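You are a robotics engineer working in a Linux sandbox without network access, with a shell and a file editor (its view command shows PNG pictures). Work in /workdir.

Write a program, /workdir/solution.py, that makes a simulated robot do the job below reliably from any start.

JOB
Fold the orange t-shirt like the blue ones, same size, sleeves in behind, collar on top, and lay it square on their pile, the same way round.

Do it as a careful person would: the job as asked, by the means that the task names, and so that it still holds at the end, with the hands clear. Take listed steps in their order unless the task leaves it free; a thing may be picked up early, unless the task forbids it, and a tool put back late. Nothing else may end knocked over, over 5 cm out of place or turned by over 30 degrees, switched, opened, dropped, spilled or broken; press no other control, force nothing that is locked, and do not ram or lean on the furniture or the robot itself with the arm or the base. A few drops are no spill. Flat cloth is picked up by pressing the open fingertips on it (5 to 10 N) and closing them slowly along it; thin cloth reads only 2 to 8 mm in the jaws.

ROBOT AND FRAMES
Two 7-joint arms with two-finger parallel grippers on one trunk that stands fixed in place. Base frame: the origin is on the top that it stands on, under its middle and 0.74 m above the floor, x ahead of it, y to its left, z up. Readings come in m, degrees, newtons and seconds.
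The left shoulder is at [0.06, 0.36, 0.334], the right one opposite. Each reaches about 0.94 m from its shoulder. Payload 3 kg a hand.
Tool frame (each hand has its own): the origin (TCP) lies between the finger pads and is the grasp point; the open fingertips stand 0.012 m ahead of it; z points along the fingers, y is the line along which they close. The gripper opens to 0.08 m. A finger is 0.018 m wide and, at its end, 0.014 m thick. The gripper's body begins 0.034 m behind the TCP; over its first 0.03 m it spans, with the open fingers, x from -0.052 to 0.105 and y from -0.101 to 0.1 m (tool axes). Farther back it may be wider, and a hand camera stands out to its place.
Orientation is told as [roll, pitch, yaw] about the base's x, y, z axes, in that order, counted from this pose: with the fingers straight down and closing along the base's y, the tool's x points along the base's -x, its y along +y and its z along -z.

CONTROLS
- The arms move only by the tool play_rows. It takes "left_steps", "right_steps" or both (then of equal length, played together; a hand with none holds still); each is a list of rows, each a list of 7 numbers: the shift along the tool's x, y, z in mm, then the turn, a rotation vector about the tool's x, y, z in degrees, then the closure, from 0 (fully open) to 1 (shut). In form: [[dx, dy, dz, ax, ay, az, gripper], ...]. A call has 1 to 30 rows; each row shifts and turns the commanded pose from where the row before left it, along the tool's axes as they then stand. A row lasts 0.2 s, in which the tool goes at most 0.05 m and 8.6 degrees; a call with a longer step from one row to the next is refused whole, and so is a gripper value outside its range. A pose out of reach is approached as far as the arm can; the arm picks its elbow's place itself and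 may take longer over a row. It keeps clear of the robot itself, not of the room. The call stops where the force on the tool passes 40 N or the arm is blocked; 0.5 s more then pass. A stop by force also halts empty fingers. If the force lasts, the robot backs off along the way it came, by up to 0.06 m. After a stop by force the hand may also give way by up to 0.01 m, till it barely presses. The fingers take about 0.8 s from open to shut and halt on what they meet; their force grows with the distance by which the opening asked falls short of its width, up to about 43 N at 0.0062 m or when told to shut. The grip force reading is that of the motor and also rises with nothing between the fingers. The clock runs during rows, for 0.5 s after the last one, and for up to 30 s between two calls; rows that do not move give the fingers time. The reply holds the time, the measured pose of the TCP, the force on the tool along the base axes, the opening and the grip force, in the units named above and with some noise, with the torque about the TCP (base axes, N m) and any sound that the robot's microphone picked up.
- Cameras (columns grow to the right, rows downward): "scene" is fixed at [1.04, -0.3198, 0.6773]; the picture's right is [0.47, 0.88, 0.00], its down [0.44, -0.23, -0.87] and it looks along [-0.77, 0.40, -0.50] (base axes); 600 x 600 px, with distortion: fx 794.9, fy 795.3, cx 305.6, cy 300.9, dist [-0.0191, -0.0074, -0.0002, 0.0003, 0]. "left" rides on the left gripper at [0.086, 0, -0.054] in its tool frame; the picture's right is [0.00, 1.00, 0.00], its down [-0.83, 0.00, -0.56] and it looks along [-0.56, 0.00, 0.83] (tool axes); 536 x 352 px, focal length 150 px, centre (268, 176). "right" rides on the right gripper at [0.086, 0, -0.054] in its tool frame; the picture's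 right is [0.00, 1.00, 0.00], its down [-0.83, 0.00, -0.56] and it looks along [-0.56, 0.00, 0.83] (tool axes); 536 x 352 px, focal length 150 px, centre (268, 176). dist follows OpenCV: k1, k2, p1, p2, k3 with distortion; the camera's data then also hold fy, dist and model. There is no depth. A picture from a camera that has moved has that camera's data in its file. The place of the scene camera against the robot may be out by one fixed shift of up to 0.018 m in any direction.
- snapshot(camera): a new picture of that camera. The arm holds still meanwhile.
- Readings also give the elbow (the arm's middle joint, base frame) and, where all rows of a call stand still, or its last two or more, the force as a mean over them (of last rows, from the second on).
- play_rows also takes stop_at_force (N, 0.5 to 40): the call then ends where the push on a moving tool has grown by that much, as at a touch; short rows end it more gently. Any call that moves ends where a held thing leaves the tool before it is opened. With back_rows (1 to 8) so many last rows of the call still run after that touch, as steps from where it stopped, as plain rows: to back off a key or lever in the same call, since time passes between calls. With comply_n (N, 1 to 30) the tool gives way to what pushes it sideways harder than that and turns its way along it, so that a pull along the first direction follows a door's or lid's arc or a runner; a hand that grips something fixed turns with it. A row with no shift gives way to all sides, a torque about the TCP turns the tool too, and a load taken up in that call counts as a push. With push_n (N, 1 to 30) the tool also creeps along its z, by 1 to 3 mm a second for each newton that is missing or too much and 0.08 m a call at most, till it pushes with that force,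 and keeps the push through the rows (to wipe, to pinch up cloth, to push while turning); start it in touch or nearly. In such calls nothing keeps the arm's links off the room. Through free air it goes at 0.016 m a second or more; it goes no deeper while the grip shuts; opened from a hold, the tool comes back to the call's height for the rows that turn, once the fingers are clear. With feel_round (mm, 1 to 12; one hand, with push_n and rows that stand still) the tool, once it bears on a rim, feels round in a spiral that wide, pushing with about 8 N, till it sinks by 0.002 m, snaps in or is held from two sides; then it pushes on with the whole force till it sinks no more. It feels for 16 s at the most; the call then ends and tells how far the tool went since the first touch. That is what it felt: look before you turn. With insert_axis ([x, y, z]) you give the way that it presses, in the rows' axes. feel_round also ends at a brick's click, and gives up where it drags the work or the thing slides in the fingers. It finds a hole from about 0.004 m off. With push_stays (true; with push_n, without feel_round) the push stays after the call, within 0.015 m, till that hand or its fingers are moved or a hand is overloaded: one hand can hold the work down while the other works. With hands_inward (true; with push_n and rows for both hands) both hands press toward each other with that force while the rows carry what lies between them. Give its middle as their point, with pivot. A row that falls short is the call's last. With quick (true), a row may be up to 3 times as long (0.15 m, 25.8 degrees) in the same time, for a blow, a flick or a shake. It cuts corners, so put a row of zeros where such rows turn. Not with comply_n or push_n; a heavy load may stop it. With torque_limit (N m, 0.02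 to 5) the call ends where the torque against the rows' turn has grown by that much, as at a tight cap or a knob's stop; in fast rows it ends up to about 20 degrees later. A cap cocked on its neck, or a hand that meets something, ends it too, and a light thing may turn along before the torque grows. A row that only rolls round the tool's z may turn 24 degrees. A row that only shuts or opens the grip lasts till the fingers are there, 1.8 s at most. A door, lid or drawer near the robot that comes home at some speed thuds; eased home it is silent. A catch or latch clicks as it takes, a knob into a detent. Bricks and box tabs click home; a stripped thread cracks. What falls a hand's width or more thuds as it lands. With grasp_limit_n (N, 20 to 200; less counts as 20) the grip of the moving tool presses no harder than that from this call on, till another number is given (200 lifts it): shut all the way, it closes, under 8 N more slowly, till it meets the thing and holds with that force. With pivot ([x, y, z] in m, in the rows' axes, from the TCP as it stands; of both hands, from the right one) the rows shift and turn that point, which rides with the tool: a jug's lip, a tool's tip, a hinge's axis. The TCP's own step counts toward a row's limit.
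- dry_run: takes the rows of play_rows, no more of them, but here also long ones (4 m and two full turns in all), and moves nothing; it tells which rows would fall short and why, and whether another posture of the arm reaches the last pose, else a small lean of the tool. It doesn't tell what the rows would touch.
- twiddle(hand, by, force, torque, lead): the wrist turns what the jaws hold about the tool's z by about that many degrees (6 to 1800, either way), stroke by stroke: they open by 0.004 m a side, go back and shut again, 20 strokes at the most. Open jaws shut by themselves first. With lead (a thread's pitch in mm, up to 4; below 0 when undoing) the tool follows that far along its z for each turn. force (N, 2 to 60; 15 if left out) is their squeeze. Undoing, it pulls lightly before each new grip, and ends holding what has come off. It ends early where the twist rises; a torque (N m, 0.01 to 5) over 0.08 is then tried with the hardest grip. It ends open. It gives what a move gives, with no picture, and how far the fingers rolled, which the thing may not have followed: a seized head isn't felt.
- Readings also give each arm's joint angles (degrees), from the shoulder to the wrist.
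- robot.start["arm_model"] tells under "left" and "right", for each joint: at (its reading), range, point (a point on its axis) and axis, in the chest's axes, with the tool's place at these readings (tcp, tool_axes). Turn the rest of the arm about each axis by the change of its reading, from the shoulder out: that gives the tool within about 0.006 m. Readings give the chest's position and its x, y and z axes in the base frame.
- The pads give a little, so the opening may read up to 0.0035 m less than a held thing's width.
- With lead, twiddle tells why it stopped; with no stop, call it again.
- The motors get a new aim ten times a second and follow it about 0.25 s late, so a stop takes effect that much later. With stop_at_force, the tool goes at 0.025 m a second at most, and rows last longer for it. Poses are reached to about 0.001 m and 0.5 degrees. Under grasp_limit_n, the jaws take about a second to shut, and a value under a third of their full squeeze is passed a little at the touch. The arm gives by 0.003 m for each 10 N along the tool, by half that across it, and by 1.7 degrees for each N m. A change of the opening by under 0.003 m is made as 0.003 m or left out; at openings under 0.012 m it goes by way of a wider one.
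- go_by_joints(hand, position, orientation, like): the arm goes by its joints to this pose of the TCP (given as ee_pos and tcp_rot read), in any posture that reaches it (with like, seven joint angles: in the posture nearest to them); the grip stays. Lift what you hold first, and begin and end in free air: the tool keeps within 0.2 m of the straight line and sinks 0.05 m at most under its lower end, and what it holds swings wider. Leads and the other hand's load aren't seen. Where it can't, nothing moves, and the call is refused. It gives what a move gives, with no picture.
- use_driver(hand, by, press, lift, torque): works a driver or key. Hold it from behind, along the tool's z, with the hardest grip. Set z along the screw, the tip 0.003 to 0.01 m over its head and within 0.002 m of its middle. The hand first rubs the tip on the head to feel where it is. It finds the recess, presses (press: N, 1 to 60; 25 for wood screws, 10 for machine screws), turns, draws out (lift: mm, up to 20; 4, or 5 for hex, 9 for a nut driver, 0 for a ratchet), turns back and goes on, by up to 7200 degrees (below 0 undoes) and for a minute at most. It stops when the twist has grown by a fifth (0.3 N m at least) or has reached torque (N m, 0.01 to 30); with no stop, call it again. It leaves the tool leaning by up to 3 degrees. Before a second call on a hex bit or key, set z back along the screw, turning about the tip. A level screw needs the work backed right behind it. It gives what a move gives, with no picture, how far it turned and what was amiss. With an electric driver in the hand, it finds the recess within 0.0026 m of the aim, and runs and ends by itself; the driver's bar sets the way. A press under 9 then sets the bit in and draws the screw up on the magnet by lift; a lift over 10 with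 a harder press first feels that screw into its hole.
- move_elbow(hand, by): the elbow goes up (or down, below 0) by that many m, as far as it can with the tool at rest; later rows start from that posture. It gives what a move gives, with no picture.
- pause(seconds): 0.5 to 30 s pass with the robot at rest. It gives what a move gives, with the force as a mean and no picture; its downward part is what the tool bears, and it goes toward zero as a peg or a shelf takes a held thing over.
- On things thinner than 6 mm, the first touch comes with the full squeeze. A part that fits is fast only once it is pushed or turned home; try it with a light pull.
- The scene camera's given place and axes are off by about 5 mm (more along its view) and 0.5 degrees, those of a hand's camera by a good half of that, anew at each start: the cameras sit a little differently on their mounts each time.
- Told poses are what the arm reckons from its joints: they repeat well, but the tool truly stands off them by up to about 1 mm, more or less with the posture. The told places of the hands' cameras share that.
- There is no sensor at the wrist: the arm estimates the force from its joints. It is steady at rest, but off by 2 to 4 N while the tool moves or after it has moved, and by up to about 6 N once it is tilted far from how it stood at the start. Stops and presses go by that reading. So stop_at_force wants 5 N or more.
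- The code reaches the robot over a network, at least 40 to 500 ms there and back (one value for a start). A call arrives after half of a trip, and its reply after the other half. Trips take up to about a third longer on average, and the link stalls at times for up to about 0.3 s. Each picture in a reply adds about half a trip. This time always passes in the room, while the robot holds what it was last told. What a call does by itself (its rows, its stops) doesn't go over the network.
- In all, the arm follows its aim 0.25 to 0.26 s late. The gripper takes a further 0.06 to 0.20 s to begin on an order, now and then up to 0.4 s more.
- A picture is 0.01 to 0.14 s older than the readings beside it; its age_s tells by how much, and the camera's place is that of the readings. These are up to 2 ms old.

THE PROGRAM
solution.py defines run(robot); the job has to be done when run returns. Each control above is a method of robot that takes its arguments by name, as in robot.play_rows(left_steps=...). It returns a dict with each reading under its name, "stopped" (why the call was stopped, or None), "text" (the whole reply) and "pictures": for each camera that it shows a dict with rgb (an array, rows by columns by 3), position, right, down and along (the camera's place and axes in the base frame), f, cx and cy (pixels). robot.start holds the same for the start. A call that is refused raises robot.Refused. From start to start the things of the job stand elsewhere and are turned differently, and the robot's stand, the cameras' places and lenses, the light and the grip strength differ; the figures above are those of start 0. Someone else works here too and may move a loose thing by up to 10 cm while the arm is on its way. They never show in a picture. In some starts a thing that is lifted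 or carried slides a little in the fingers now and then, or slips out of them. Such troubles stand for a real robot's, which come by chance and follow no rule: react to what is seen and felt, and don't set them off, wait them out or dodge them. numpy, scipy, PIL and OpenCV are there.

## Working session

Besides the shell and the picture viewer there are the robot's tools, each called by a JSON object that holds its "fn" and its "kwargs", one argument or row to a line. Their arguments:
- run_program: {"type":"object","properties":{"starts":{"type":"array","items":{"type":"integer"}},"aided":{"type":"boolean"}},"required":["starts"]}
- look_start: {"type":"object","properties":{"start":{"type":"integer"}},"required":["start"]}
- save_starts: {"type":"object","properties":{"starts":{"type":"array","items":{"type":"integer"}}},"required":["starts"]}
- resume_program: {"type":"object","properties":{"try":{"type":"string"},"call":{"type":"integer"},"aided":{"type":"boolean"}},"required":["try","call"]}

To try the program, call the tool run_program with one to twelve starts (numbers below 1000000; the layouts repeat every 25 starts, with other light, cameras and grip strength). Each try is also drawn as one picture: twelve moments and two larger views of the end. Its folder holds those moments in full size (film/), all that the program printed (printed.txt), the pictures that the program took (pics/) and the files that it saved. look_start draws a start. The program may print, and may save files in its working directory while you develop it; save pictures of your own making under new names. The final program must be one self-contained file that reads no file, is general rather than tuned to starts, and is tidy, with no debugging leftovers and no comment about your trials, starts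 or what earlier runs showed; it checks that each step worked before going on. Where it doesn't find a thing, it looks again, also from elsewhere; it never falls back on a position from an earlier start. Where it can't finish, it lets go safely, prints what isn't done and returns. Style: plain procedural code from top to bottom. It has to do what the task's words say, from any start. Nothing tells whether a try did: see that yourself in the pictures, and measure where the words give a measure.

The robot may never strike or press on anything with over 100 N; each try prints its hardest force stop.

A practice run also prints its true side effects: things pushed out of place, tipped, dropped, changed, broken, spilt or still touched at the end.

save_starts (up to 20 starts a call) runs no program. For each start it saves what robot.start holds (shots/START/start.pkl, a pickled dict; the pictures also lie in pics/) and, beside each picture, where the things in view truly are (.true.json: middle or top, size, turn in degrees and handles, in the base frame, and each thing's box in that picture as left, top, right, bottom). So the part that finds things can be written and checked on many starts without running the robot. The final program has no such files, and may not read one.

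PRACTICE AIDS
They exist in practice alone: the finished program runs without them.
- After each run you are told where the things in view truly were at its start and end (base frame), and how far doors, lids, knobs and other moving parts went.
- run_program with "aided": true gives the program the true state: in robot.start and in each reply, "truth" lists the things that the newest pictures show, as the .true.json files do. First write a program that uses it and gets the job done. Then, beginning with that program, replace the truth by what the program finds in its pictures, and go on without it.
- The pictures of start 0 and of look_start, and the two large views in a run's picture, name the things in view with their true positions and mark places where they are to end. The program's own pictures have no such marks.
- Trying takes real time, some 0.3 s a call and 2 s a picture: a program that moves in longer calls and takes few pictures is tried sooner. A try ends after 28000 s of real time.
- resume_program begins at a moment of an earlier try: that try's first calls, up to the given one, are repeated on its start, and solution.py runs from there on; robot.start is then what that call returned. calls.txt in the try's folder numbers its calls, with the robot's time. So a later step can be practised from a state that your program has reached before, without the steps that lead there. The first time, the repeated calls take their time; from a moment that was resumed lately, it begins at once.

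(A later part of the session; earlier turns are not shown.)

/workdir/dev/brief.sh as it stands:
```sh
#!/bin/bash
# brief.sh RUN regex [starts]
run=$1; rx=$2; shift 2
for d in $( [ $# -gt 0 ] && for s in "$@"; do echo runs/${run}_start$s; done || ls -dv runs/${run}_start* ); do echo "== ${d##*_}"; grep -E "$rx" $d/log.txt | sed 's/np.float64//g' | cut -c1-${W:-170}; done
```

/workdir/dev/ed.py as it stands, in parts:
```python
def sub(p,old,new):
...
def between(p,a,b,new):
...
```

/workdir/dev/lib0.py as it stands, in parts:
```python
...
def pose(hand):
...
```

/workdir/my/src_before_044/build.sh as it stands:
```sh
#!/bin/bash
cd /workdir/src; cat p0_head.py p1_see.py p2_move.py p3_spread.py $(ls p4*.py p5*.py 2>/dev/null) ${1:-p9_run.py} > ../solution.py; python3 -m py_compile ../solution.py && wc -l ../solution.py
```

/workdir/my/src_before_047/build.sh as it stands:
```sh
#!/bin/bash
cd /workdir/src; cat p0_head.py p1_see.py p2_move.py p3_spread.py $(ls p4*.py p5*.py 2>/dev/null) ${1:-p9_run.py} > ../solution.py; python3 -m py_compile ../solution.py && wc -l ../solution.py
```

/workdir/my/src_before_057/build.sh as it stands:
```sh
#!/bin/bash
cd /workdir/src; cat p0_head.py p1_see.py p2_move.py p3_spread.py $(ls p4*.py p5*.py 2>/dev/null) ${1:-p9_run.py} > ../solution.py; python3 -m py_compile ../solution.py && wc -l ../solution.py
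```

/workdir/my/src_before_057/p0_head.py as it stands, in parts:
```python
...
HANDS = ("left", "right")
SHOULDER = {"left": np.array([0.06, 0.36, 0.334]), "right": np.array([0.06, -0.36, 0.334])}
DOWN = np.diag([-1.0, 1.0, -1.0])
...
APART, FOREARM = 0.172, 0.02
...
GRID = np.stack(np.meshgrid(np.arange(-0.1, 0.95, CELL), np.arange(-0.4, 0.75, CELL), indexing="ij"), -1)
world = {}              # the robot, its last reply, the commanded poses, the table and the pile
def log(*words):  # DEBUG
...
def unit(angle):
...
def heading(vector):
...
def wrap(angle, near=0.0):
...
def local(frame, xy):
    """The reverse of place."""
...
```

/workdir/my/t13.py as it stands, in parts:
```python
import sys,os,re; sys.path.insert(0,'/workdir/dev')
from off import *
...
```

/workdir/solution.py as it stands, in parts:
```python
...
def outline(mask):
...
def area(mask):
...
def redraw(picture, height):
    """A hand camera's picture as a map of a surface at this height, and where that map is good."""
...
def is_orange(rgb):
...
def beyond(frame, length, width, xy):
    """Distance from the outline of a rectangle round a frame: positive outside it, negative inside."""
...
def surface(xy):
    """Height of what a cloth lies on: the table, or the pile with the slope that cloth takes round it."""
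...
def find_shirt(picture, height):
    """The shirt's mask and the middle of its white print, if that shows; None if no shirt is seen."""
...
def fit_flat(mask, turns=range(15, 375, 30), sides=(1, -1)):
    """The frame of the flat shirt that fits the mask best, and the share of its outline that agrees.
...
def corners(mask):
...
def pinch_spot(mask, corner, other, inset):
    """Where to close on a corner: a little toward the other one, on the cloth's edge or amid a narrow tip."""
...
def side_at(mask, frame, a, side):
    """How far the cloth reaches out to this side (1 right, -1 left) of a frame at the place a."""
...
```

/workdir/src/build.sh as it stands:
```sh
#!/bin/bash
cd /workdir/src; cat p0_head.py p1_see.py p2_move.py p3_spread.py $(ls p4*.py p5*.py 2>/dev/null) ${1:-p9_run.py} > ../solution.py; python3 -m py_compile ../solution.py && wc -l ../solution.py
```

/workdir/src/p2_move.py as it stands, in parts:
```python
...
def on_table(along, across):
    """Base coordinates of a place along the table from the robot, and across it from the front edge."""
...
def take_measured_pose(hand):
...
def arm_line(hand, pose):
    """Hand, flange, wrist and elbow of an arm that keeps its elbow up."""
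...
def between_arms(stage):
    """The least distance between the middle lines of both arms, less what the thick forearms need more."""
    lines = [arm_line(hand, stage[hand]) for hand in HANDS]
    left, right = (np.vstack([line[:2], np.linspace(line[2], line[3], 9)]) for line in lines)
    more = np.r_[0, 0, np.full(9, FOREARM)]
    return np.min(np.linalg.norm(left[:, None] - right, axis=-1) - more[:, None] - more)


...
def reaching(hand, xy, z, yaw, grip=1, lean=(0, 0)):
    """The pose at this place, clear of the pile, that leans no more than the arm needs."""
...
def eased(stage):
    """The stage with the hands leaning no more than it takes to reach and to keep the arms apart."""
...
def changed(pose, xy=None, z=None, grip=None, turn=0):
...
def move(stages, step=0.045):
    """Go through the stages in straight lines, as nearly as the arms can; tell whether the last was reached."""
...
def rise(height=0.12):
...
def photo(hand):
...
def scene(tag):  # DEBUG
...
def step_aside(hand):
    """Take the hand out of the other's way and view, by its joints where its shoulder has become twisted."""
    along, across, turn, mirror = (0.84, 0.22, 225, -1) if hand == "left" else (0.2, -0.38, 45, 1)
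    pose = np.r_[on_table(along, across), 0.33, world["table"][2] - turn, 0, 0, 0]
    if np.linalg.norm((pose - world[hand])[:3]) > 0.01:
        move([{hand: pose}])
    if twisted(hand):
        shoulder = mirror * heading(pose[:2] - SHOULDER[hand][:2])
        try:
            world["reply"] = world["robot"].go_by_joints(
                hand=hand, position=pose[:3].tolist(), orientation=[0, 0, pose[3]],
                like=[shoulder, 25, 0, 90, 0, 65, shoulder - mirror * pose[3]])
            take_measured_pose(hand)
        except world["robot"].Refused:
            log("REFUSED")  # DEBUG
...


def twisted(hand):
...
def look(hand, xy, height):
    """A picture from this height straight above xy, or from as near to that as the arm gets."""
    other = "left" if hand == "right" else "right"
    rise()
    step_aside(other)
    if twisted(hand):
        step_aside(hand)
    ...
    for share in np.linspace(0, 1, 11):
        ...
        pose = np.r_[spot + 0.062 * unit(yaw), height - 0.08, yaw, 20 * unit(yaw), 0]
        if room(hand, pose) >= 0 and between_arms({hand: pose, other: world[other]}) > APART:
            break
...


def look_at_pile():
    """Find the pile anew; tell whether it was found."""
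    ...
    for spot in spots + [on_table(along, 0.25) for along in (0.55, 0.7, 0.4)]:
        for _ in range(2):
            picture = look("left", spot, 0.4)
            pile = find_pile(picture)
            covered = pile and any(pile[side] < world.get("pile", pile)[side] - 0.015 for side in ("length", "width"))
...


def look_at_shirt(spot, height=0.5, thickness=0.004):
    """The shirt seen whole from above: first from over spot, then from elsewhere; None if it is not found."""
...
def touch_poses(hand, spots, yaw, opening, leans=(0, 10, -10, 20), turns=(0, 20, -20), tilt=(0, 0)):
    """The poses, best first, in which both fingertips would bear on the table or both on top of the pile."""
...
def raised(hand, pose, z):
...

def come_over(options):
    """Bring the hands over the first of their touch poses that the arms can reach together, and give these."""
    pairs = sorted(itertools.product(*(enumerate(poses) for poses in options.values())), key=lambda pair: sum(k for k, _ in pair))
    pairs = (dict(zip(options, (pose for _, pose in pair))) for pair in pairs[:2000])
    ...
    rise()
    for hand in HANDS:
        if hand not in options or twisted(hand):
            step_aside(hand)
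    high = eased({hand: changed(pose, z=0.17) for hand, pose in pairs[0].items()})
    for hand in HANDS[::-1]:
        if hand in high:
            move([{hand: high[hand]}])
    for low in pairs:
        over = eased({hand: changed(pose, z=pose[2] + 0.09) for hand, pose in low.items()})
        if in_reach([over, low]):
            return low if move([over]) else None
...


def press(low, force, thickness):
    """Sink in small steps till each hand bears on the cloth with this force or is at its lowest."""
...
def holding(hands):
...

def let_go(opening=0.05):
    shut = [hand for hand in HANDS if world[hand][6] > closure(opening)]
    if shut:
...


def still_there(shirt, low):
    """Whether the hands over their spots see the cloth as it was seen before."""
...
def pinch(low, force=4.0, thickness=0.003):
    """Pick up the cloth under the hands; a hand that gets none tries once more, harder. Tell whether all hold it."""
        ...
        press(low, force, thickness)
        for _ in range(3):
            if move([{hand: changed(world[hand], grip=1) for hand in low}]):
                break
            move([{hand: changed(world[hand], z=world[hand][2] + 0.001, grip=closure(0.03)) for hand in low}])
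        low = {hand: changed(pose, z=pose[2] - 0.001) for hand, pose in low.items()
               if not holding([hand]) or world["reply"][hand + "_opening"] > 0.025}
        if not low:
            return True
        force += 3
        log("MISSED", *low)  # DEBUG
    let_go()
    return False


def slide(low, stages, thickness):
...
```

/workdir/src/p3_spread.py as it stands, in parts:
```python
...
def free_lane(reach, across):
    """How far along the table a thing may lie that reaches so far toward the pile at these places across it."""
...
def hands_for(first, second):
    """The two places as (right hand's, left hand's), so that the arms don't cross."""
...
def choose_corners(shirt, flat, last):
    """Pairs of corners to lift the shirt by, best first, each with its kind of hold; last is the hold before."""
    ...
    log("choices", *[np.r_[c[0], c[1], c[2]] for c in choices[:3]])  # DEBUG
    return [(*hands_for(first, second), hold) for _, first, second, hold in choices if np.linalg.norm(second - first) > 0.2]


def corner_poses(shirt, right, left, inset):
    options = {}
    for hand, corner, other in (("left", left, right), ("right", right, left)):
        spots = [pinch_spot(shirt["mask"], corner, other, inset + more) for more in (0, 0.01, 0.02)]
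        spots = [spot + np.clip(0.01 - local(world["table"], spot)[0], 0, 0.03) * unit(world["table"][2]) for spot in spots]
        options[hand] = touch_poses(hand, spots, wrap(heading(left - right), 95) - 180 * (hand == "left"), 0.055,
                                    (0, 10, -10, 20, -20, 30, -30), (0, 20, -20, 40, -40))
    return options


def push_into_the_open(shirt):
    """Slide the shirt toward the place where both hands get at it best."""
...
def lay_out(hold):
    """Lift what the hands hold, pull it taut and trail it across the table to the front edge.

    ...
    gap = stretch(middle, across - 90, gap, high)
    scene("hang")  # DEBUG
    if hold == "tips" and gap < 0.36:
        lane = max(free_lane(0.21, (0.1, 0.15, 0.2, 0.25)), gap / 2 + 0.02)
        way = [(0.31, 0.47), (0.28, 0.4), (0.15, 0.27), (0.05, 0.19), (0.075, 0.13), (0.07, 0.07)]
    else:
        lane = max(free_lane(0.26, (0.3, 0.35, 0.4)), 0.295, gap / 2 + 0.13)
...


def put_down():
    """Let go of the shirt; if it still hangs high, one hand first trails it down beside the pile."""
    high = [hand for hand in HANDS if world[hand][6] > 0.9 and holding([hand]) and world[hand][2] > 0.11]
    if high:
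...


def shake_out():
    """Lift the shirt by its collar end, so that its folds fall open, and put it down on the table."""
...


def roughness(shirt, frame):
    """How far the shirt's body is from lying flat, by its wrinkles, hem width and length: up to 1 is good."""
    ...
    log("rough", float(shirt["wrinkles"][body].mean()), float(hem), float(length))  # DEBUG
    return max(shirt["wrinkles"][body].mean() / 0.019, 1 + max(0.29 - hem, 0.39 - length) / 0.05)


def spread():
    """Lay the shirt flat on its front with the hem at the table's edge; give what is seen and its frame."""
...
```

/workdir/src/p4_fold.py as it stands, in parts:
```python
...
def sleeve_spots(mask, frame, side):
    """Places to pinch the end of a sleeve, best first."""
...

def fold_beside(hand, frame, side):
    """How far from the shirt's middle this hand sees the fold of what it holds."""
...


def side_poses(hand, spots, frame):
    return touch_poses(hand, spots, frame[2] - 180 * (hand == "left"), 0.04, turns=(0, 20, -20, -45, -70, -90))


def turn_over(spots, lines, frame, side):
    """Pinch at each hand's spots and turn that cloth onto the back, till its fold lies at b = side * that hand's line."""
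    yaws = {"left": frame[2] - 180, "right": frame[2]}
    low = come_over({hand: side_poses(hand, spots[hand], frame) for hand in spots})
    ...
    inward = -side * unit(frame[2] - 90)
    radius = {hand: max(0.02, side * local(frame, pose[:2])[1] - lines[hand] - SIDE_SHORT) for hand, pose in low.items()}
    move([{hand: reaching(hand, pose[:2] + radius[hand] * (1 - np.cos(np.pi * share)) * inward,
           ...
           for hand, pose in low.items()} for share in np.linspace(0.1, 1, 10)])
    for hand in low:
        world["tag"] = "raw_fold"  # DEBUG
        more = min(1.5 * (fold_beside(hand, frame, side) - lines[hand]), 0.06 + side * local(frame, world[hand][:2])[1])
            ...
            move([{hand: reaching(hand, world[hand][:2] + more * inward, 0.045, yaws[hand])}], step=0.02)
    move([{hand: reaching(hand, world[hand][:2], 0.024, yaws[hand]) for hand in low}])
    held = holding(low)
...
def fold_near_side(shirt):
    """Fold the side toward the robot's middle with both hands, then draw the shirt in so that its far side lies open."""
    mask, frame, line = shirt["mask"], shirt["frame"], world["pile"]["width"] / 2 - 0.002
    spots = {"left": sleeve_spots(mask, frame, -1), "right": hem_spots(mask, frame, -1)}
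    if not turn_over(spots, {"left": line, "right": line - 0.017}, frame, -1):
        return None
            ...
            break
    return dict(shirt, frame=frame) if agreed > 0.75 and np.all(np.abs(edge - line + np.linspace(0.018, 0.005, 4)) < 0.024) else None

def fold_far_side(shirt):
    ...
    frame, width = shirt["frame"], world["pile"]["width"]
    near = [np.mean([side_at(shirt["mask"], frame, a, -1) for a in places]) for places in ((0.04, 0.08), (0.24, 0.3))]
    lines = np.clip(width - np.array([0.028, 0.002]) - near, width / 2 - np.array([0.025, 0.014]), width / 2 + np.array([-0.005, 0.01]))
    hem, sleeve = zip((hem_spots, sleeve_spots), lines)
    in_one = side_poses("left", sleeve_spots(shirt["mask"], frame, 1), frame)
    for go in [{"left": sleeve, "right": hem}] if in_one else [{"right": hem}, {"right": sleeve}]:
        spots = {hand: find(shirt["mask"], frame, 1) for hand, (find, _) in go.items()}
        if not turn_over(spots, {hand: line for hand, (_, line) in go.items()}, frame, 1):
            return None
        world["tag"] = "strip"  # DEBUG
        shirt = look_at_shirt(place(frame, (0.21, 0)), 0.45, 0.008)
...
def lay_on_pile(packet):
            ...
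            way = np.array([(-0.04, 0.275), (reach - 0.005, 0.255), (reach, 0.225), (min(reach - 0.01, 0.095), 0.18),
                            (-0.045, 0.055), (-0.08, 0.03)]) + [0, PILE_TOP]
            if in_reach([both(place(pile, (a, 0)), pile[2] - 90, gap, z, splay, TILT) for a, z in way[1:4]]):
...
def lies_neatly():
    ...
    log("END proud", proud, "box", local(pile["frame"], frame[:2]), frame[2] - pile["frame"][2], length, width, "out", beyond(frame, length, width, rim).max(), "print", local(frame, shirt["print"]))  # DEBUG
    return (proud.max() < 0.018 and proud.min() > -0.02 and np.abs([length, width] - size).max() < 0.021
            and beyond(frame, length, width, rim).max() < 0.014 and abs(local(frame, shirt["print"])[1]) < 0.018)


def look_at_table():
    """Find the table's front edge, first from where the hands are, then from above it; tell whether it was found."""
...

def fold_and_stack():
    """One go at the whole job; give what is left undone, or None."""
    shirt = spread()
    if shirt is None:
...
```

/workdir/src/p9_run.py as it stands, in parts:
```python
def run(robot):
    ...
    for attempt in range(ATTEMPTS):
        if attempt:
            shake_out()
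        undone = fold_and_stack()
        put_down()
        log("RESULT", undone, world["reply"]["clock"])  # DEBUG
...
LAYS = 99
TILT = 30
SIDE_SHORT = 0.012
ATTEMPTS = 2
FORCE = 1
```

```bash
cd /workdir; cp -r src my/src_before_064; cat dev/ed.py; cat > /tmp/e1.py <<'E'
import sys; sys.path.insert(0,'/workdir/dev')
from ed import *
M,S,F,R,H='p2_move.py','p3_spread.py','p4_fold.py','p9_run.py','p0_head.py'
import os; os.chdir('/workdir/src')
sub(M,'''    """The least distance between the middle lines of both arms, less what the thick forearms need more."""
    lines = [arm_line(hand, stage[hand]) for hand in HANDS]
    left, right = (np.vstack([line[:2], np.linspace(line[2], line[3], 9)]) for line in lines)
    more = np.r_[0, 0, np.full(9, FOREARM)]
''','''    """The least distance between the middle lines of both arms, less what their thick parts need more."""
    lines = {hand: arm_line(hand, stage.get(hand, world[hand])) for hand in HANDS}
    left, right = (np.vstack([line[:2], np.linspace(line[2], line[3], 9), np.linspace(line[3], SHOULDER[hand], 6)])
                   for hand, line in lines.items())
    more = np.r_[0, 0, np.full(15, FOREARM)]
''')
sub(M,'''    along, across, turn, mirror = (0.84,''','''    if carrying(hand):
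        return
    along, across, turn, mirror = (0.84,''')
sub(M,'''between_arms({hand: pose, other: world[other]}) > APART''','''between_arms({hand: pose}) > APART''')
sub(M,'''    other = "left" if hand == "right" else "right"
    rise()
    step_aside(other)
''','''    rise()
    step_aside(OTHER[hand])
''')
sub(H,'''SHOULDER =''','''OTHER = {"left": "right", "right": "left"}
SHOULDER =''')
between(M,'''    pairs = sorted(itertools.product(*(enumerate(poses)''','''    high = eased(''','''    rise()
    for hand in HANDS:
        if hand not in options or twisted(hand):
            step_aside(hand)
    pairs = sorted(itertools.product(*(enumerate(poses) for poses in options.values())), key=lambda pair: sum(k for k, _ in pair))
    pairs = (dict(zip(options, (pose for _, pose in pair))) for pair in pairs[:2000])
    pairs = list(itertools.islice(filter(arms_clear, pairs), 12))
    if not pairs:
        return None
''')
sub(M,'''def come_over(options):''','''def arms_clear(low):
    """Whether the arms keep apart in these touch poses; one that works alone must be free to rise there as well."""
    lifts = (0, 0.1, 0.2) if len(low) == 1 else (0,)
    return all(between_arms({hand: changed(pose, z=pose[2] + lift) for hand, pose in low.items()}) > APART for lift in lifts)


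def come_over(options):''')
sub(M,'''def let_go(opening=0.05):
    shut = [hand for hand in HANDS if''','''def carrying(hand):
    return world[hand][6] > 0.9 and holding([hand])


def let_go(opening=0.05, hands=HANDS):
    shut = [hand for hand in hands if''')
sub(M,'''    for _ in range(2):
        press(low, force, thickness)
''','''    hands = list(low)
    for _ in range(2):
        press(low, force, thickness)
''')
sub(M,'''    let_go()
    return False
''','''    let_go(hands=hands)
    return False
''')

# ---- spreading
sub(S,'''    return [(*hands_for(first, second), hold) for _, first, second, hold in choices if np.linalg.norm(second - first) > 0.2]
''','''    pairs = [(*hands_for(first, second), hold) for _, first, second, hold in choices]
    return [(right, left, hold) for right, left, hold in pairs if np.linalg.norm(left - right) > 0.2 and 8 < heading(left - right) < 165]
''')
sub(S,'''def corner_poses(shirt, right, left, inset):
    options = {}
    for hand, corner, other in (("left", left, right), ("right", right, left)):
        spots = [pinch_spot(shirt["mask"], corner, other, inset + more) for more in (0, 0.01, 0.02)]
        spots = [spot + np.clip(0.01 - local(world["table"], spot)[0], 0, 0.03) * unit(world["table"][2]) for spot in spots]
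        options[hand] = touch_poses(hand, spots, wrap(heading(left - right), 95) - 180 * (hand == "left"), 0.055,
                                    (0, 10, -10, 20, -20, 30, -30), (0, 20, -20, 40, -40))
    return options
''','''def corner_poses(hand, mask, corner, toward, inset, along):
    """Touch poses on a corner, a little toward another place; along is the heading from the right hand to the left."""
    spots = [pinch_spot(mask, corner, toward, inset + more) for more in (0, 0.01, 0.02)]
    spots = [spot + np.clip(0.01 - local(world["table"], spot)[0], 0, 0.03) * unit(world["table"][2]) for spot in spots]
    return touch_poses(hand, spots, along - 180 * (hand == "left"), 0.055, (0, 10, -10, 20, -20, 30, -30), (0, 20, -20, 40, -40))
''')
sub(S,'''    scene("hang")  # DEBUG
''','''    scene("hang")  # DEBUG
    if not holding(HANDS):
        put_down()
        return
''')
sub(S,'''if world[hand][6] > 0.9 and holding([hand]) and world[hand][2] > 0.11]''','''if carrying(hand) and world[hand][2] > 0.11]''')
between(S,'''def shake_out():''','''def roughness(''','''def pass_to(taker):
    """Let the shirt hang from the other hand, trail its lowest part on the table and take it there; tell whether that worked."""
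    holder = OTHER[taker]
    if carrying(taker):
        move([{taker: raised(taker, world[taker], 0.08)}])
        let_go(hands=[taker])
    rise()
    step_aside(taker)
    ends = {"left": on_table(min(0.29, free_lane(0.08, (0.15, 0.2, 0.25, 0.3))), 0.25), "right": on_table(0.1, 0.15)}
    along = heading(ends["left"] - ends["right"])
    yaw, way = along - 180 * (holder == "left"), unit(heading(ends[taker] - ends[holder]))
    for high, low in ((0.56, 0.26), (0.4, 0.14)):
        stops = [(on_table(0.22, 0.2), 0.3), (ends[taker], high), (ends[taker], high), (ends[holder] - 0.05 * way, low)]
        move([{holder: reaching(holder, xy, z, yaw)} for xy, z in stops[:2]])
        world["robot"].pause(seconds=1.5)
        scene("hung")  # DEBUG
        move([{holder: reaching(holder, xy, z, yaw)} for xy, z in stops[2:]], step=0.03)
        world["tag"] = "tip"  # DEBUG
        shirt = find_shirt(look(taker, ends[taker] + 0.05 * way, 0.33), surface(GRID) + 0.004)
        scene("trailed")  # DEBUG
        if shirt is None or not holding([holder]):
            return False
        tip = max(outline(shirt["mask"]), key=lambda xy: xy @ way)
        log("tip", taker, tip, float((tip - world[holder][:2]) @ way))  # DEBUG
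        if (tip - world[holder][:2]) @ way > 0.15:
            low = come_over({taker: corner_poses(taker, shirt["mask"], tip, world[holder][:2], 0.018, along)})
            log("taker", low)  # DEBUG
            return low is not None and pinch(low)
        step_aside(taker)
    return False


def shake_out(shirt):
    """Pass the shirt from hand to hand by its lowest point, so that its folds fall open, and lay it down by two far corners."""
    mask = shirt["mask"]
    tips = sorted(corners(mask), key=lambda xy: xy @ unit(world["collar"]))
    for hand, takers in (("right", HANDS * 2), ("left", ("right",) + HANDS)):
        low = come_over({hand: [pose for tip in tips for pose in corner_poses(hand, mask, tip, GRID[mask].mean(0), 0.025, 90)[:3]]})
        log("shake", low)  # DEBUG
        if low and pinch(low, 5.0, 0.008):
            if all(pass_to(taker) for taker in takers):
                lay_out("tips")
            put_down()
            return


''')
between(S,'''def spread():''','''@@END@@''','') if 0 else None
t=open(S).read(); t=t[:t.index('def spread():')]+'''def spread(tangled):
    """Lay the shirt flat on its front with the hem at the table's edge; give what is seen and its frame."""
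    last, lays, rough_lays, misses, checked = None, 0, 0, 0, False
    for _ in range(24):
        world["tag"] = "spread"  # DEBUG
        shirt = look_at_shirt(on_table(0.29, 0.23))
        if shirt is None:
            return None
        frame, agreed = fit_flat(shirt["mask"])
        log("shirt", area(shirt["mask"]), shirt["print"], frame, float(agreed))  # DEBUG
        face_down = shirt["print"] is None and abs(wrap(frame[2] - world["table"][2])) < 20
        if face_down and agreed > 0.74 and area(shirt["mask"]) > 0.102 and not tangled:
            near, near_agreed = fit_flat(shirt["mask"], [frame[2]], (-1,))
            log("near half", near, float(near_agreed))  # DEBUG
            world["collar"] = near[2]
            if near_agreed > 0.88 and roughness(shirt, near) < 1 + 0.12 * min(rough_lays, 3):
                return dict(shirt, frame=near)
            rough_lays += 1
        if world.get("lays", 0) >= LAYS: return None  # DEBUG
        pairs = choose_corners(shirt, frame if agreed > 0.8 else None, last)
        if tangled or lays > 4 or misses > 2 or not pairs or (last and pairs[0][2] == "tips"):
            shake_out(shirt)
            last, lays, misses, tangled = "tips", 0, 0, False
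            world["lays"] = world.get("lays", 0) + 1  # DEBUG
            continue
        for right, left, hold in pairs[:5 if misses else 1]:
            low = come_over({hand: corner_poses(hand, shirt["mask"], corner, other, 0.021 + 0.01 * max(0, misses - 1), heading(left - right))
                             for hand, corner, other in (("left", left, right), ("right", right, left))})
            log("spots", right, left, hold, low)  # DEBUG
            if low:
                break
        world["tag"] = "raw_hover"  # DEBUG
        if low is None:
            push_into_the_open(shirt)
            misses += 1
        elif not (checked or still_there(shirt, low)):
            checked = True
        elif pinch(low):
            lay_out(hold)
            last, lays, misses, checked = hold, lays + 1, 0, False
            world["lays"] = world.get("lays", 0) + 1  # DEBUG
        else:
            misses += 1
    return None
'''
t=t.replace('.mean() / 0.019,','.mean() / 0.0212,')
open(S,'w').write(t)

# ---- folding
between(F,'''def fold_beside(''','''def side_poses(''','''def edge_beside(picture, height, frame, a, side):
    """How far from the shirt's middle a picture shows the cloth's edge at the place a, taken to lie at this height."""
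    rgb, seen = redraw(picture, height)
    ab = local(frame, GRID[ndimage.binary_opening(is_orange(rgb) & seen, iterations=2)])
    return np.max(side * ab[np.abs(ab[:, 0] - a) < 0.03, 1], initial=0)


''')
sub(F,'''def turn_over(spots, lines, frame, side):
    """Pinch at each hand's spots and turn that cloth onto the back, till its fold lies at b = side * that hand's line."""
''','''def turn_over(spots, lines, frame, side, first_fold=None):
    """Pinch at each hand's spots and turn that cloth onto the back, till its fold lies at b = side * that hand's line.

    The shirt may slide meanwhile; where its first fold was is used to tell by how much.
    """
''')
sub(F,'lines[hand] - SIDE_SHORT)','lines[hand] - 0.02)')
between(F,'''    for hand in low:
        world["tag"] = "raw_fold"''','''    move([{hand: reaching(hand, world[hand][:2], 0.024''','''    for _ in range(3):
        world["tag"] = "raw_fold"  # DEBUG
        further = {}
        for hand in low:
            picture, (a, b) = photo(hand), local(frame, world[hand][:2])
            slid = first_fold[hand] - edge_beside(picture, 0.004, frame, a, -side) if first_fold else 0
            more = min(1.6 * (edge_beside(picture, 0.021, frame, a, side) - lines[hand] - slid), 0.06 + side * b)
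            log("more", hand, float(more), local(frame, world[hand][:2]), float(slid))  # DEBUG
            if more > 0.007:
                further[hand] = reaching(hand, world[hand][:2] + more * inward, 0.045, yaws[hand])
        if not further:
            break
        move([further], step=0.02)
''')
sub(F,'''world["pile"]["width"] / 2 - 0.002
''','''world["pile"]["width"] / 2 - 0.006
''')
sub(F,'"right": line - 0.017}','"right": line - 0.014}')
sub(F,'edge - line + np.linspace(0.018, 0.005, 4)) < 0.024','edge - line + np.linspace(0.012, 0, 4)) < 0.025')
between(F,'''    near = [np.mean([side_at(''','''        world["tag"] = "strip"''','''    near = [np.mean([side_at(shirt["mask"], frame, a, -1) for a in places]) for places in ((0.04, 0.08), (0.24, 0.3))]
    hem, sleeve = zip((hem_spots, sleeve_spots), (width - 0.038, width - 0.012), near)
    in_one = side_poses("left", sleeve_spots(shirt["mask"], frame, 1), frame)
    for go in [{"left": sleeve, "right": hem}] if in_one else [{"right": hem}, {"right": sleeve}]:
        spots = {hand: find(shirt["mask"], frame, 1) for hand, (find, _, _) in go.items()}
        lines = {hand: wide - fold for hand, (_, wide, fold) in go.items()}
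        if not turn_over(spots, lines, frame, 1, {hand: fold for hand, (_, _, fold) in go.items()}):
            return None
''')
sub(F,'(-0.08, 0.03)]','(-0.085, 0.03)]')
sub(F,'''    return (proud.max() < 0.018 and proud.min() > -0.02 and np.abs([length, width] - size).max() < 0.021
            and beyond(frame, length, width, rim).max() < 0.014 and abs(local(frame, shirt["print"])[1]) < 0.018)
''','''    return (np.abs(proud).max() < 0.024 and np.abs([length, width] - size).max() < 0.024
            and beyond(frame, length, width, rim).max() < 0.015 and abs(local(frame, shirt["print"])[1]) < 0.022)
''')
sub(F,'def fold_and_stack():','def fold_and_stack(tangled):')
sub(F,'shirt = spread()','shirt = spread(tangled)')
sub(R,'''        if attempt:
            shake_out()
        undone = fold_and_stack()
''','''        undone = fold_and_stack(attempt > 0)
''')
sub(R,'SIDE_SHORT = 0.012\n','')
sub(R,'FORCE = 1','FORCE = 0')
E
python3 /tmp/e1.py; cat src/x11.py src/x12.py; cat dev/mk.py; src/build.sh; python3 -m pyflakes solution.py 2>/dev/null | head
```

```text
def sub(p,old,new):
    p='/workdir/src/'+p; s=open(p).read(); assert s.count(old)==1,(p,old,s.count(old)); open(p,'w').write(s.replace(old,new))
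def between(p,a,b,new):
    p='/workdir/src/'+p; s=open(p).read(); i=s.index(a); j=s.index(b,i) if b else len(s); open(p,'w').write(s[:i]+new+s[j:])
def run(robot):
    resume(robot)
    spread()
LAYS = 3
TILT = 30
SIDE_SHORT = 0.012
def run(robot):
    resume(robot)
    world["collar"] = wrap(world["pile"]["frame"][2], 135) if ONPILE else 135
    shake_out()
    spread()
LAYS = 5
TILT = 30
SIDE_SHORT = 0.012
ONPILE = 1
import sys,pickle,glob,subprocess,numpy as np
# mk.py RUNDIR tag expfile : builds solution.py for a resume; prints the call number of that picture
d,tag,exp=sys.argv[1:4]; k=int(sys.argv[4]) if len(sys.argv)>4 else 0
f=sorted(glob.glob(f'/workdir/runs/{d}/v*{tag}.pkl'))[k]; D=pickle.load(open(f,'rb')); n=int(f.split('/v')[-1][:3])
snaps=[l.split()[0] for l in open(f'/workdir/runs/{d}/calls.txt') if 'snapshot' in l]
p=D['pile']
head=f'''
def resume(robot):
    world.clear()
    world.update(robot=robot, reply=robot.pause(seconds=0.5), table=np.array({D['table'].tolist()}))
    world["pile"] = dict(frame=np.array({p['frame'].tolist()}), length={float(p['length'])}, width={float(p['width'])})
    for hand, yaw in zip(HANDS, (-90, 90)):
        world[hand] = np.r_[0, 0, 0, yaw, 0, 0, max(0, closure(world["reply"][hand + "_opening"]))]
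        take_measured_pose(hand)


def finish():
    world["tag"] = "end"
    picture = look("left", world["pile"]["frame"][:2], 0.4)
    rgb, seen = redraw(picture, 0.052)
    f, l, w = box(largest(is_orange(rgb) & seen), world["pile"]["frame"][2])
    log("END", local(world["pile"]["frame"], f[:2]), f[2] - world["pile"]["frame"][2], l, w)
    for t in world["robot"].snapshot(camera="left").get("truth", []):
        log("TRUTH", t)

'''
open('/workdir/src/_exp.py','w').write(head+open('/workdir/src/'+exp).read())
subprocess.run(['/workdir/src/build.sh','_exp.py']); print(f,'call',snaps[n-1])
1274 ../solution.py
```

```bash
cd /workdir; cat > src/x13.py <<'E'
def run(robot):
    world.clear()
    world.update(robot=robot, reply=robot.start, collar=135.0)
    world["table"] = np.r_[0.388 * unit(-45), 135]  # DEBUG
    for hand, yaw in zip(HANDS, (-90, 90)):
        world[hand] = np.r_[0, 0, 0, yaw, 0, 0, 0]
        take_measured_pose(hand)
    look_at_table() and look_at_pile()
    log("RESULT", spread(True) is not None, world["reply"]["clock"])
LAYS = 2
TILT = 30
E
src/build.sh x13.py
```

```text
1260 ../solution.py
```

{"fn": "run_program", "kwargs": {
  "starts": [0,7,1]
}}

```text
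start 0: the program ran to its end; ended at 283 s after 178 calls; force stops 0; side effects: none; picture: runs/064_start0/film.png
truly, at the start (base frame, m): orange t-shirt middle [0.247, -0.043, 0.026], its own corners (two of the hem, then the upper outer ends) [[0.24, -0.026, 0.001], [0.221, -0.09, 0.001], [0.211, -0.131, 0.005], [0.254, 0.055, 0.001]], the middle of its top edge [0.164, -0.123, 0.001], 24% lying open; folded blue t-shirt middle [0.373, 0.261, 0.031], turned 66.0 degrees; folded blue t-shirt middle [0.365, 0.271, 0.01], turned 63.0 degrees
truly, at the end (base frame, m): orange t-shirt middle [0.386, 0.07, 0.011], its own corners (two of the hem, then the upper outer ends) [[0.238, 0.271, 0.037], [0.132, 0.028, 0.013], [0.396, -0.173, -0.002], [0.492, 0.224, 0.009]], the middle of its top edge [0.575, 0.006, -0.013], 81% lying open; folded blue t-shirt middle [0.371, 0.265, 0.031], turned 67.0 degrees; folded blue t-shirt middle [0.365, 0.272, 0.01], turned 63.0 degrees

start 7: the program ran to its end; ended at 284 s after 178 calls; force stops 0; side effects: none; picture: runs/064_start7/film.png
truly, at the start (base frame, m): orange t-shirt middle [0.428, 0.144, 0.026], its own corners (two of the hem, then the upper outer ends) [[0.416, 0.159, 0.001], [0.417, 0.092, 0.001], [0.417, 0.05, 0.005], [0.408, 0.241, 0.001]], the middle of its top edge [0.371, 0.045, 0.001], 24% lying open; folded blue t-shirt middle [0.665, 0.395, 0.031], turned 38.0 degrees; folded blue t-shirt middle [0.669, 0.412, 0.01], turned 35.0 degrees
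truly, at the end (base frame, m): orange t-shirt middle [0.407, 0.106, 0.006], its own corners (two of the hem, then the upper outer ends) [[0.28, 0.253, 0.002], [0.152, 0.077, 0.002], [0.411, -0.139, 0.011], [0.525, 0.175, 0.001]], the middle of its top edge [0.571, 0.062, 0.008], 80% lying open; folded blue t-shirt middle [0.665, 0.395, 0.031], turned 38.0 degrees; folded blue t-shirt middle [0.669, 0.412, 0.01], turned 35.0 degrees

start 1: the program ran to its end; ended at 361 s after 187 calls; force stops 0; side effects: none; picture: runs/064_start1/film.png
truly, at the start (base frame, m): orange t-shirt middle [0.253, 0.049, 0.026], its own corners (two of the hem, then the upper outer ends) [[0.247, 0.068, 0.001], [0.223, 0.006, 0.001], [0.207, -0.034, 0.005], [0.271, 0.147, 0.001]], the middle of its top edge [0.162, -0.021, 0.001], 24% lying open; folded blue t-shirt middle [0.495, 0.166, 0.031], turned 50.0 degrees; folded blue t-shirt middle [0.489, 0.179, 0.01], turned 47.0 degrees
truly, at the end (base frame, m): orange t-shirt middle [0.455, 0.162, 0.03], its own corners (two of the hem, then the upper outer ends) [[0.246, 0.028, 0.002], [0.283, 0.273, 0.002], [0.513, 0.274, 0.041], [0.574, -0.003, -0.02]], the middle of its top edge [0.612, 0.225, 0.03], 67% lying open; folded blue t-shirt middle [0.495, 0.166, 0.031], turned 50.0 degrees
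```

```bash
cd /workdir; W=200 dev/brief.sh 064 '^(tip|taker|shake|lane|ABORT|MISS|spots|RESULT|ELBOW|UNWIND|REFUSED)'; WIN=-0.05,0.7,-0.5,0.16 RES=0.003 COLS=7 CROP=0,600,0,600 python3 dev/seq.py 064 0 'spread|tip|hung|trailed|hang|start'; cp my/a.png my/b.png;  WIN=-0.05,0.7,-0.5,0.16 RES=0.003 COLS=7 CROP=0,600,0,600 python3 dev/seq.py 064 '[17]' 'spread|tip|hang'
```

```text
== start0
shake {'r': [0.304, -0.119, 0.014, 90.0, 0.0, 0.0, 0.312]}
tip left [0.294, 0.024] 0.185
UNWIND left 60.5 [-12.8, 21.2, 3.7, 89.9, -1.3, 69.1, -98.9] None
taker {'l': [0.288, 0.007, 0.015, -105.945, 2.747, 9.615, 0.312]}
tip right [0.292, -0.11] 0.25
taker {'r': [0.286, -0.091, 0.014, 74.055, 0.0, 0.0, 0.312]}
tip left [0.318, 0.11] 0.274
UNWIND left 139.8 [-12.8, 21.3, 3.8, 89.9, -1.3, 69.0, -98.8] None
taker {'l': [0.307, 0.095, 0.014, -105.945, 0.0, 0.0, 0.312]}
tip right [0.236, -0.144] 0.298
taker {'r': [0.234, -0.125, 0.015, 74.055, 2.747, 9.615, 0.312]}
lane 0.384 tips 0.508
spots [0.294, 0.136] [0.554, 0.266] hem {'l': [0.538, 0.251, 0.014, -193.435, 0.0, 0.0, 0.312], 'r': [0.313, 0.144, 0.015, 46.565, -6.875, -7.262, 0.312]}
lane 0.295 hem 0.284
ELBOW [-0.0921, 0.4061, 0.62] [10.9, -43.3, -11.6, 136.9, 2.7, 119.0, -129.7]
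ELBOW [-0.1061, 0.367, 0.6151] [-1.3, -45.1, -7.4, 138.7, 6.1, 118.5, -138.7]
ELBOW [-0.0931, 0.3672, 0.6229] [-0.2, -42.4, -5.0, 138.7, 4.0, 118.8, -137.2]
RESULT False 282.6
== start1
shake {'r': [0.293, -0.03, 0.014, 90.0, 0.0, 0.0, 0.312]}
tip left [0.198, 0.052] 0.182
UNWIND left 77.2 [-10.1, 21.4, 1.2, 89.7, -0.5, 69.0, -99.8] None
taker {'l': [0.2, 0.034, 0.015, -108.241, 3.13, 9.497, 0.312]}
tip right [0.28, -0.094] 0.245
taker {'r': [0.283, -0.076, 0.014, 71.759, 0.0, 0.0, 0.312]}
tip left [0.294, 0.058] 0.218
UNWIND left 178.0 [-9.7, 21.2, 0.9, 90.0, -0.4, 68.7, -99.6] None
taker {'l': [0.283, 0.043, 0.014, -108.241, 0.0, 0.0, 0.312]}
tip right [0.166, -0.056] 0.245
taker {'r': [0.169, -0.036, 0.014, 71.759, 0.0, 0.0, 0.312]}
lane 0.371 tips 0.483
ELBOW [-0.0691, 0.3269, 0.632] [-15.2, -38.7, -1.4, 135.6, -0.8, 83.3, -152.5]
spots [0.242, 0.096] [0.508, 0.212] hem {'l': [0.492, 0.197, 0.056, -156.438, 0.0, 0.0, 0.312], 'r': [0.261, 0.104, 0.014, 23.562, 0.0, 0.0, 0.312]}
lane 0.33 hem 0.299
ELBOW [-0.1211, 0.3671, 0.6059] [-1.6, -48.1, -8.5, 139.3, -0.4, 107.7, -142.4]
ELBOW [-0.128, 0.371, 0.601] [-1.0, -49.6, -9.9, 144.6, 3.3, 100.3, -142.3]
ELBOW [-0.103, 0.3701, 0.6171] [0.0, -44.5, -6.8, 143.7, 0.8, 101.6, -140.2]
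RESULT False 359.7
== start7
shake {'r': [0.499, 0.076, 0.014, 90.0, 0.0, 0.0, 0.312]}
tip left [0.316, 0.024] 0.192
UNWIND left 63.3 [-12.2, 21.1, 3.1, 90.1, -1.3, 68.9, -98.9] None
taker {'l': [0.309, 0.007, 0.015, -107.241, 2.964, 9.551, 0.312]}
tip right [0.204, -0.056] 0.233
taker {'r': [0.214, -0.041, 0.014, 72.759, 0.0, 0.0, 0.312]}
tip left [0.316, 0.098] 0.262
UNWIND left 139.3 [-12.7, 21.0, 3.8, 90.3, -1.6, 68.7, -98.8] None
taker {'l': [0.31, 0.081, 0.014, -107.241, 0.0, 0.0, 0.312]}
tip right [0.204, -0.12] 0.294
taker {'r': [0.215, -0.105, 0.015, 72.759, 2.964, 9.551, 0.312]}
lane 0.382 tips 0.504
ELBOW [-0.072, 0.3711, 0.633] [-4.3, -37.8, -14.4, 135.0, -10.5, 82.2, -149.0]
spots [0.334, 0.154] [0.626, 0.248] hem {'l': [0.607, 0.239, 0.014, -162.156, 0.0, 0.0, 0.312], 'r': [0.353, 0.164, 0.015, 17.844, -9.519, -3.064, 0.312]}
lane 0.33 hem 0.3
ELBOW [-0.0711, 0.4, 0.6308] [11.1, -39.1, -9.6, 133.2, -2.5, 113.3, -130.2]
ELBOW [-0.0973, 0.406, 0.6172] [10.1, -44.2, -12.2, 136.3, -2.6, 110.6, -132.4]
ELBOW [-0.1168, 0.363, 0.6088] [-2.5, -47.2, -7.6, 139.0, 0.6, 108.4, -141.2]
ELBOW [-0.1101, 0.3631, 0.6131] [-2.5, -45.9, -7.5, 142.7, 3.5, 103.3, -141.2]
RESULT False 283.3
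```

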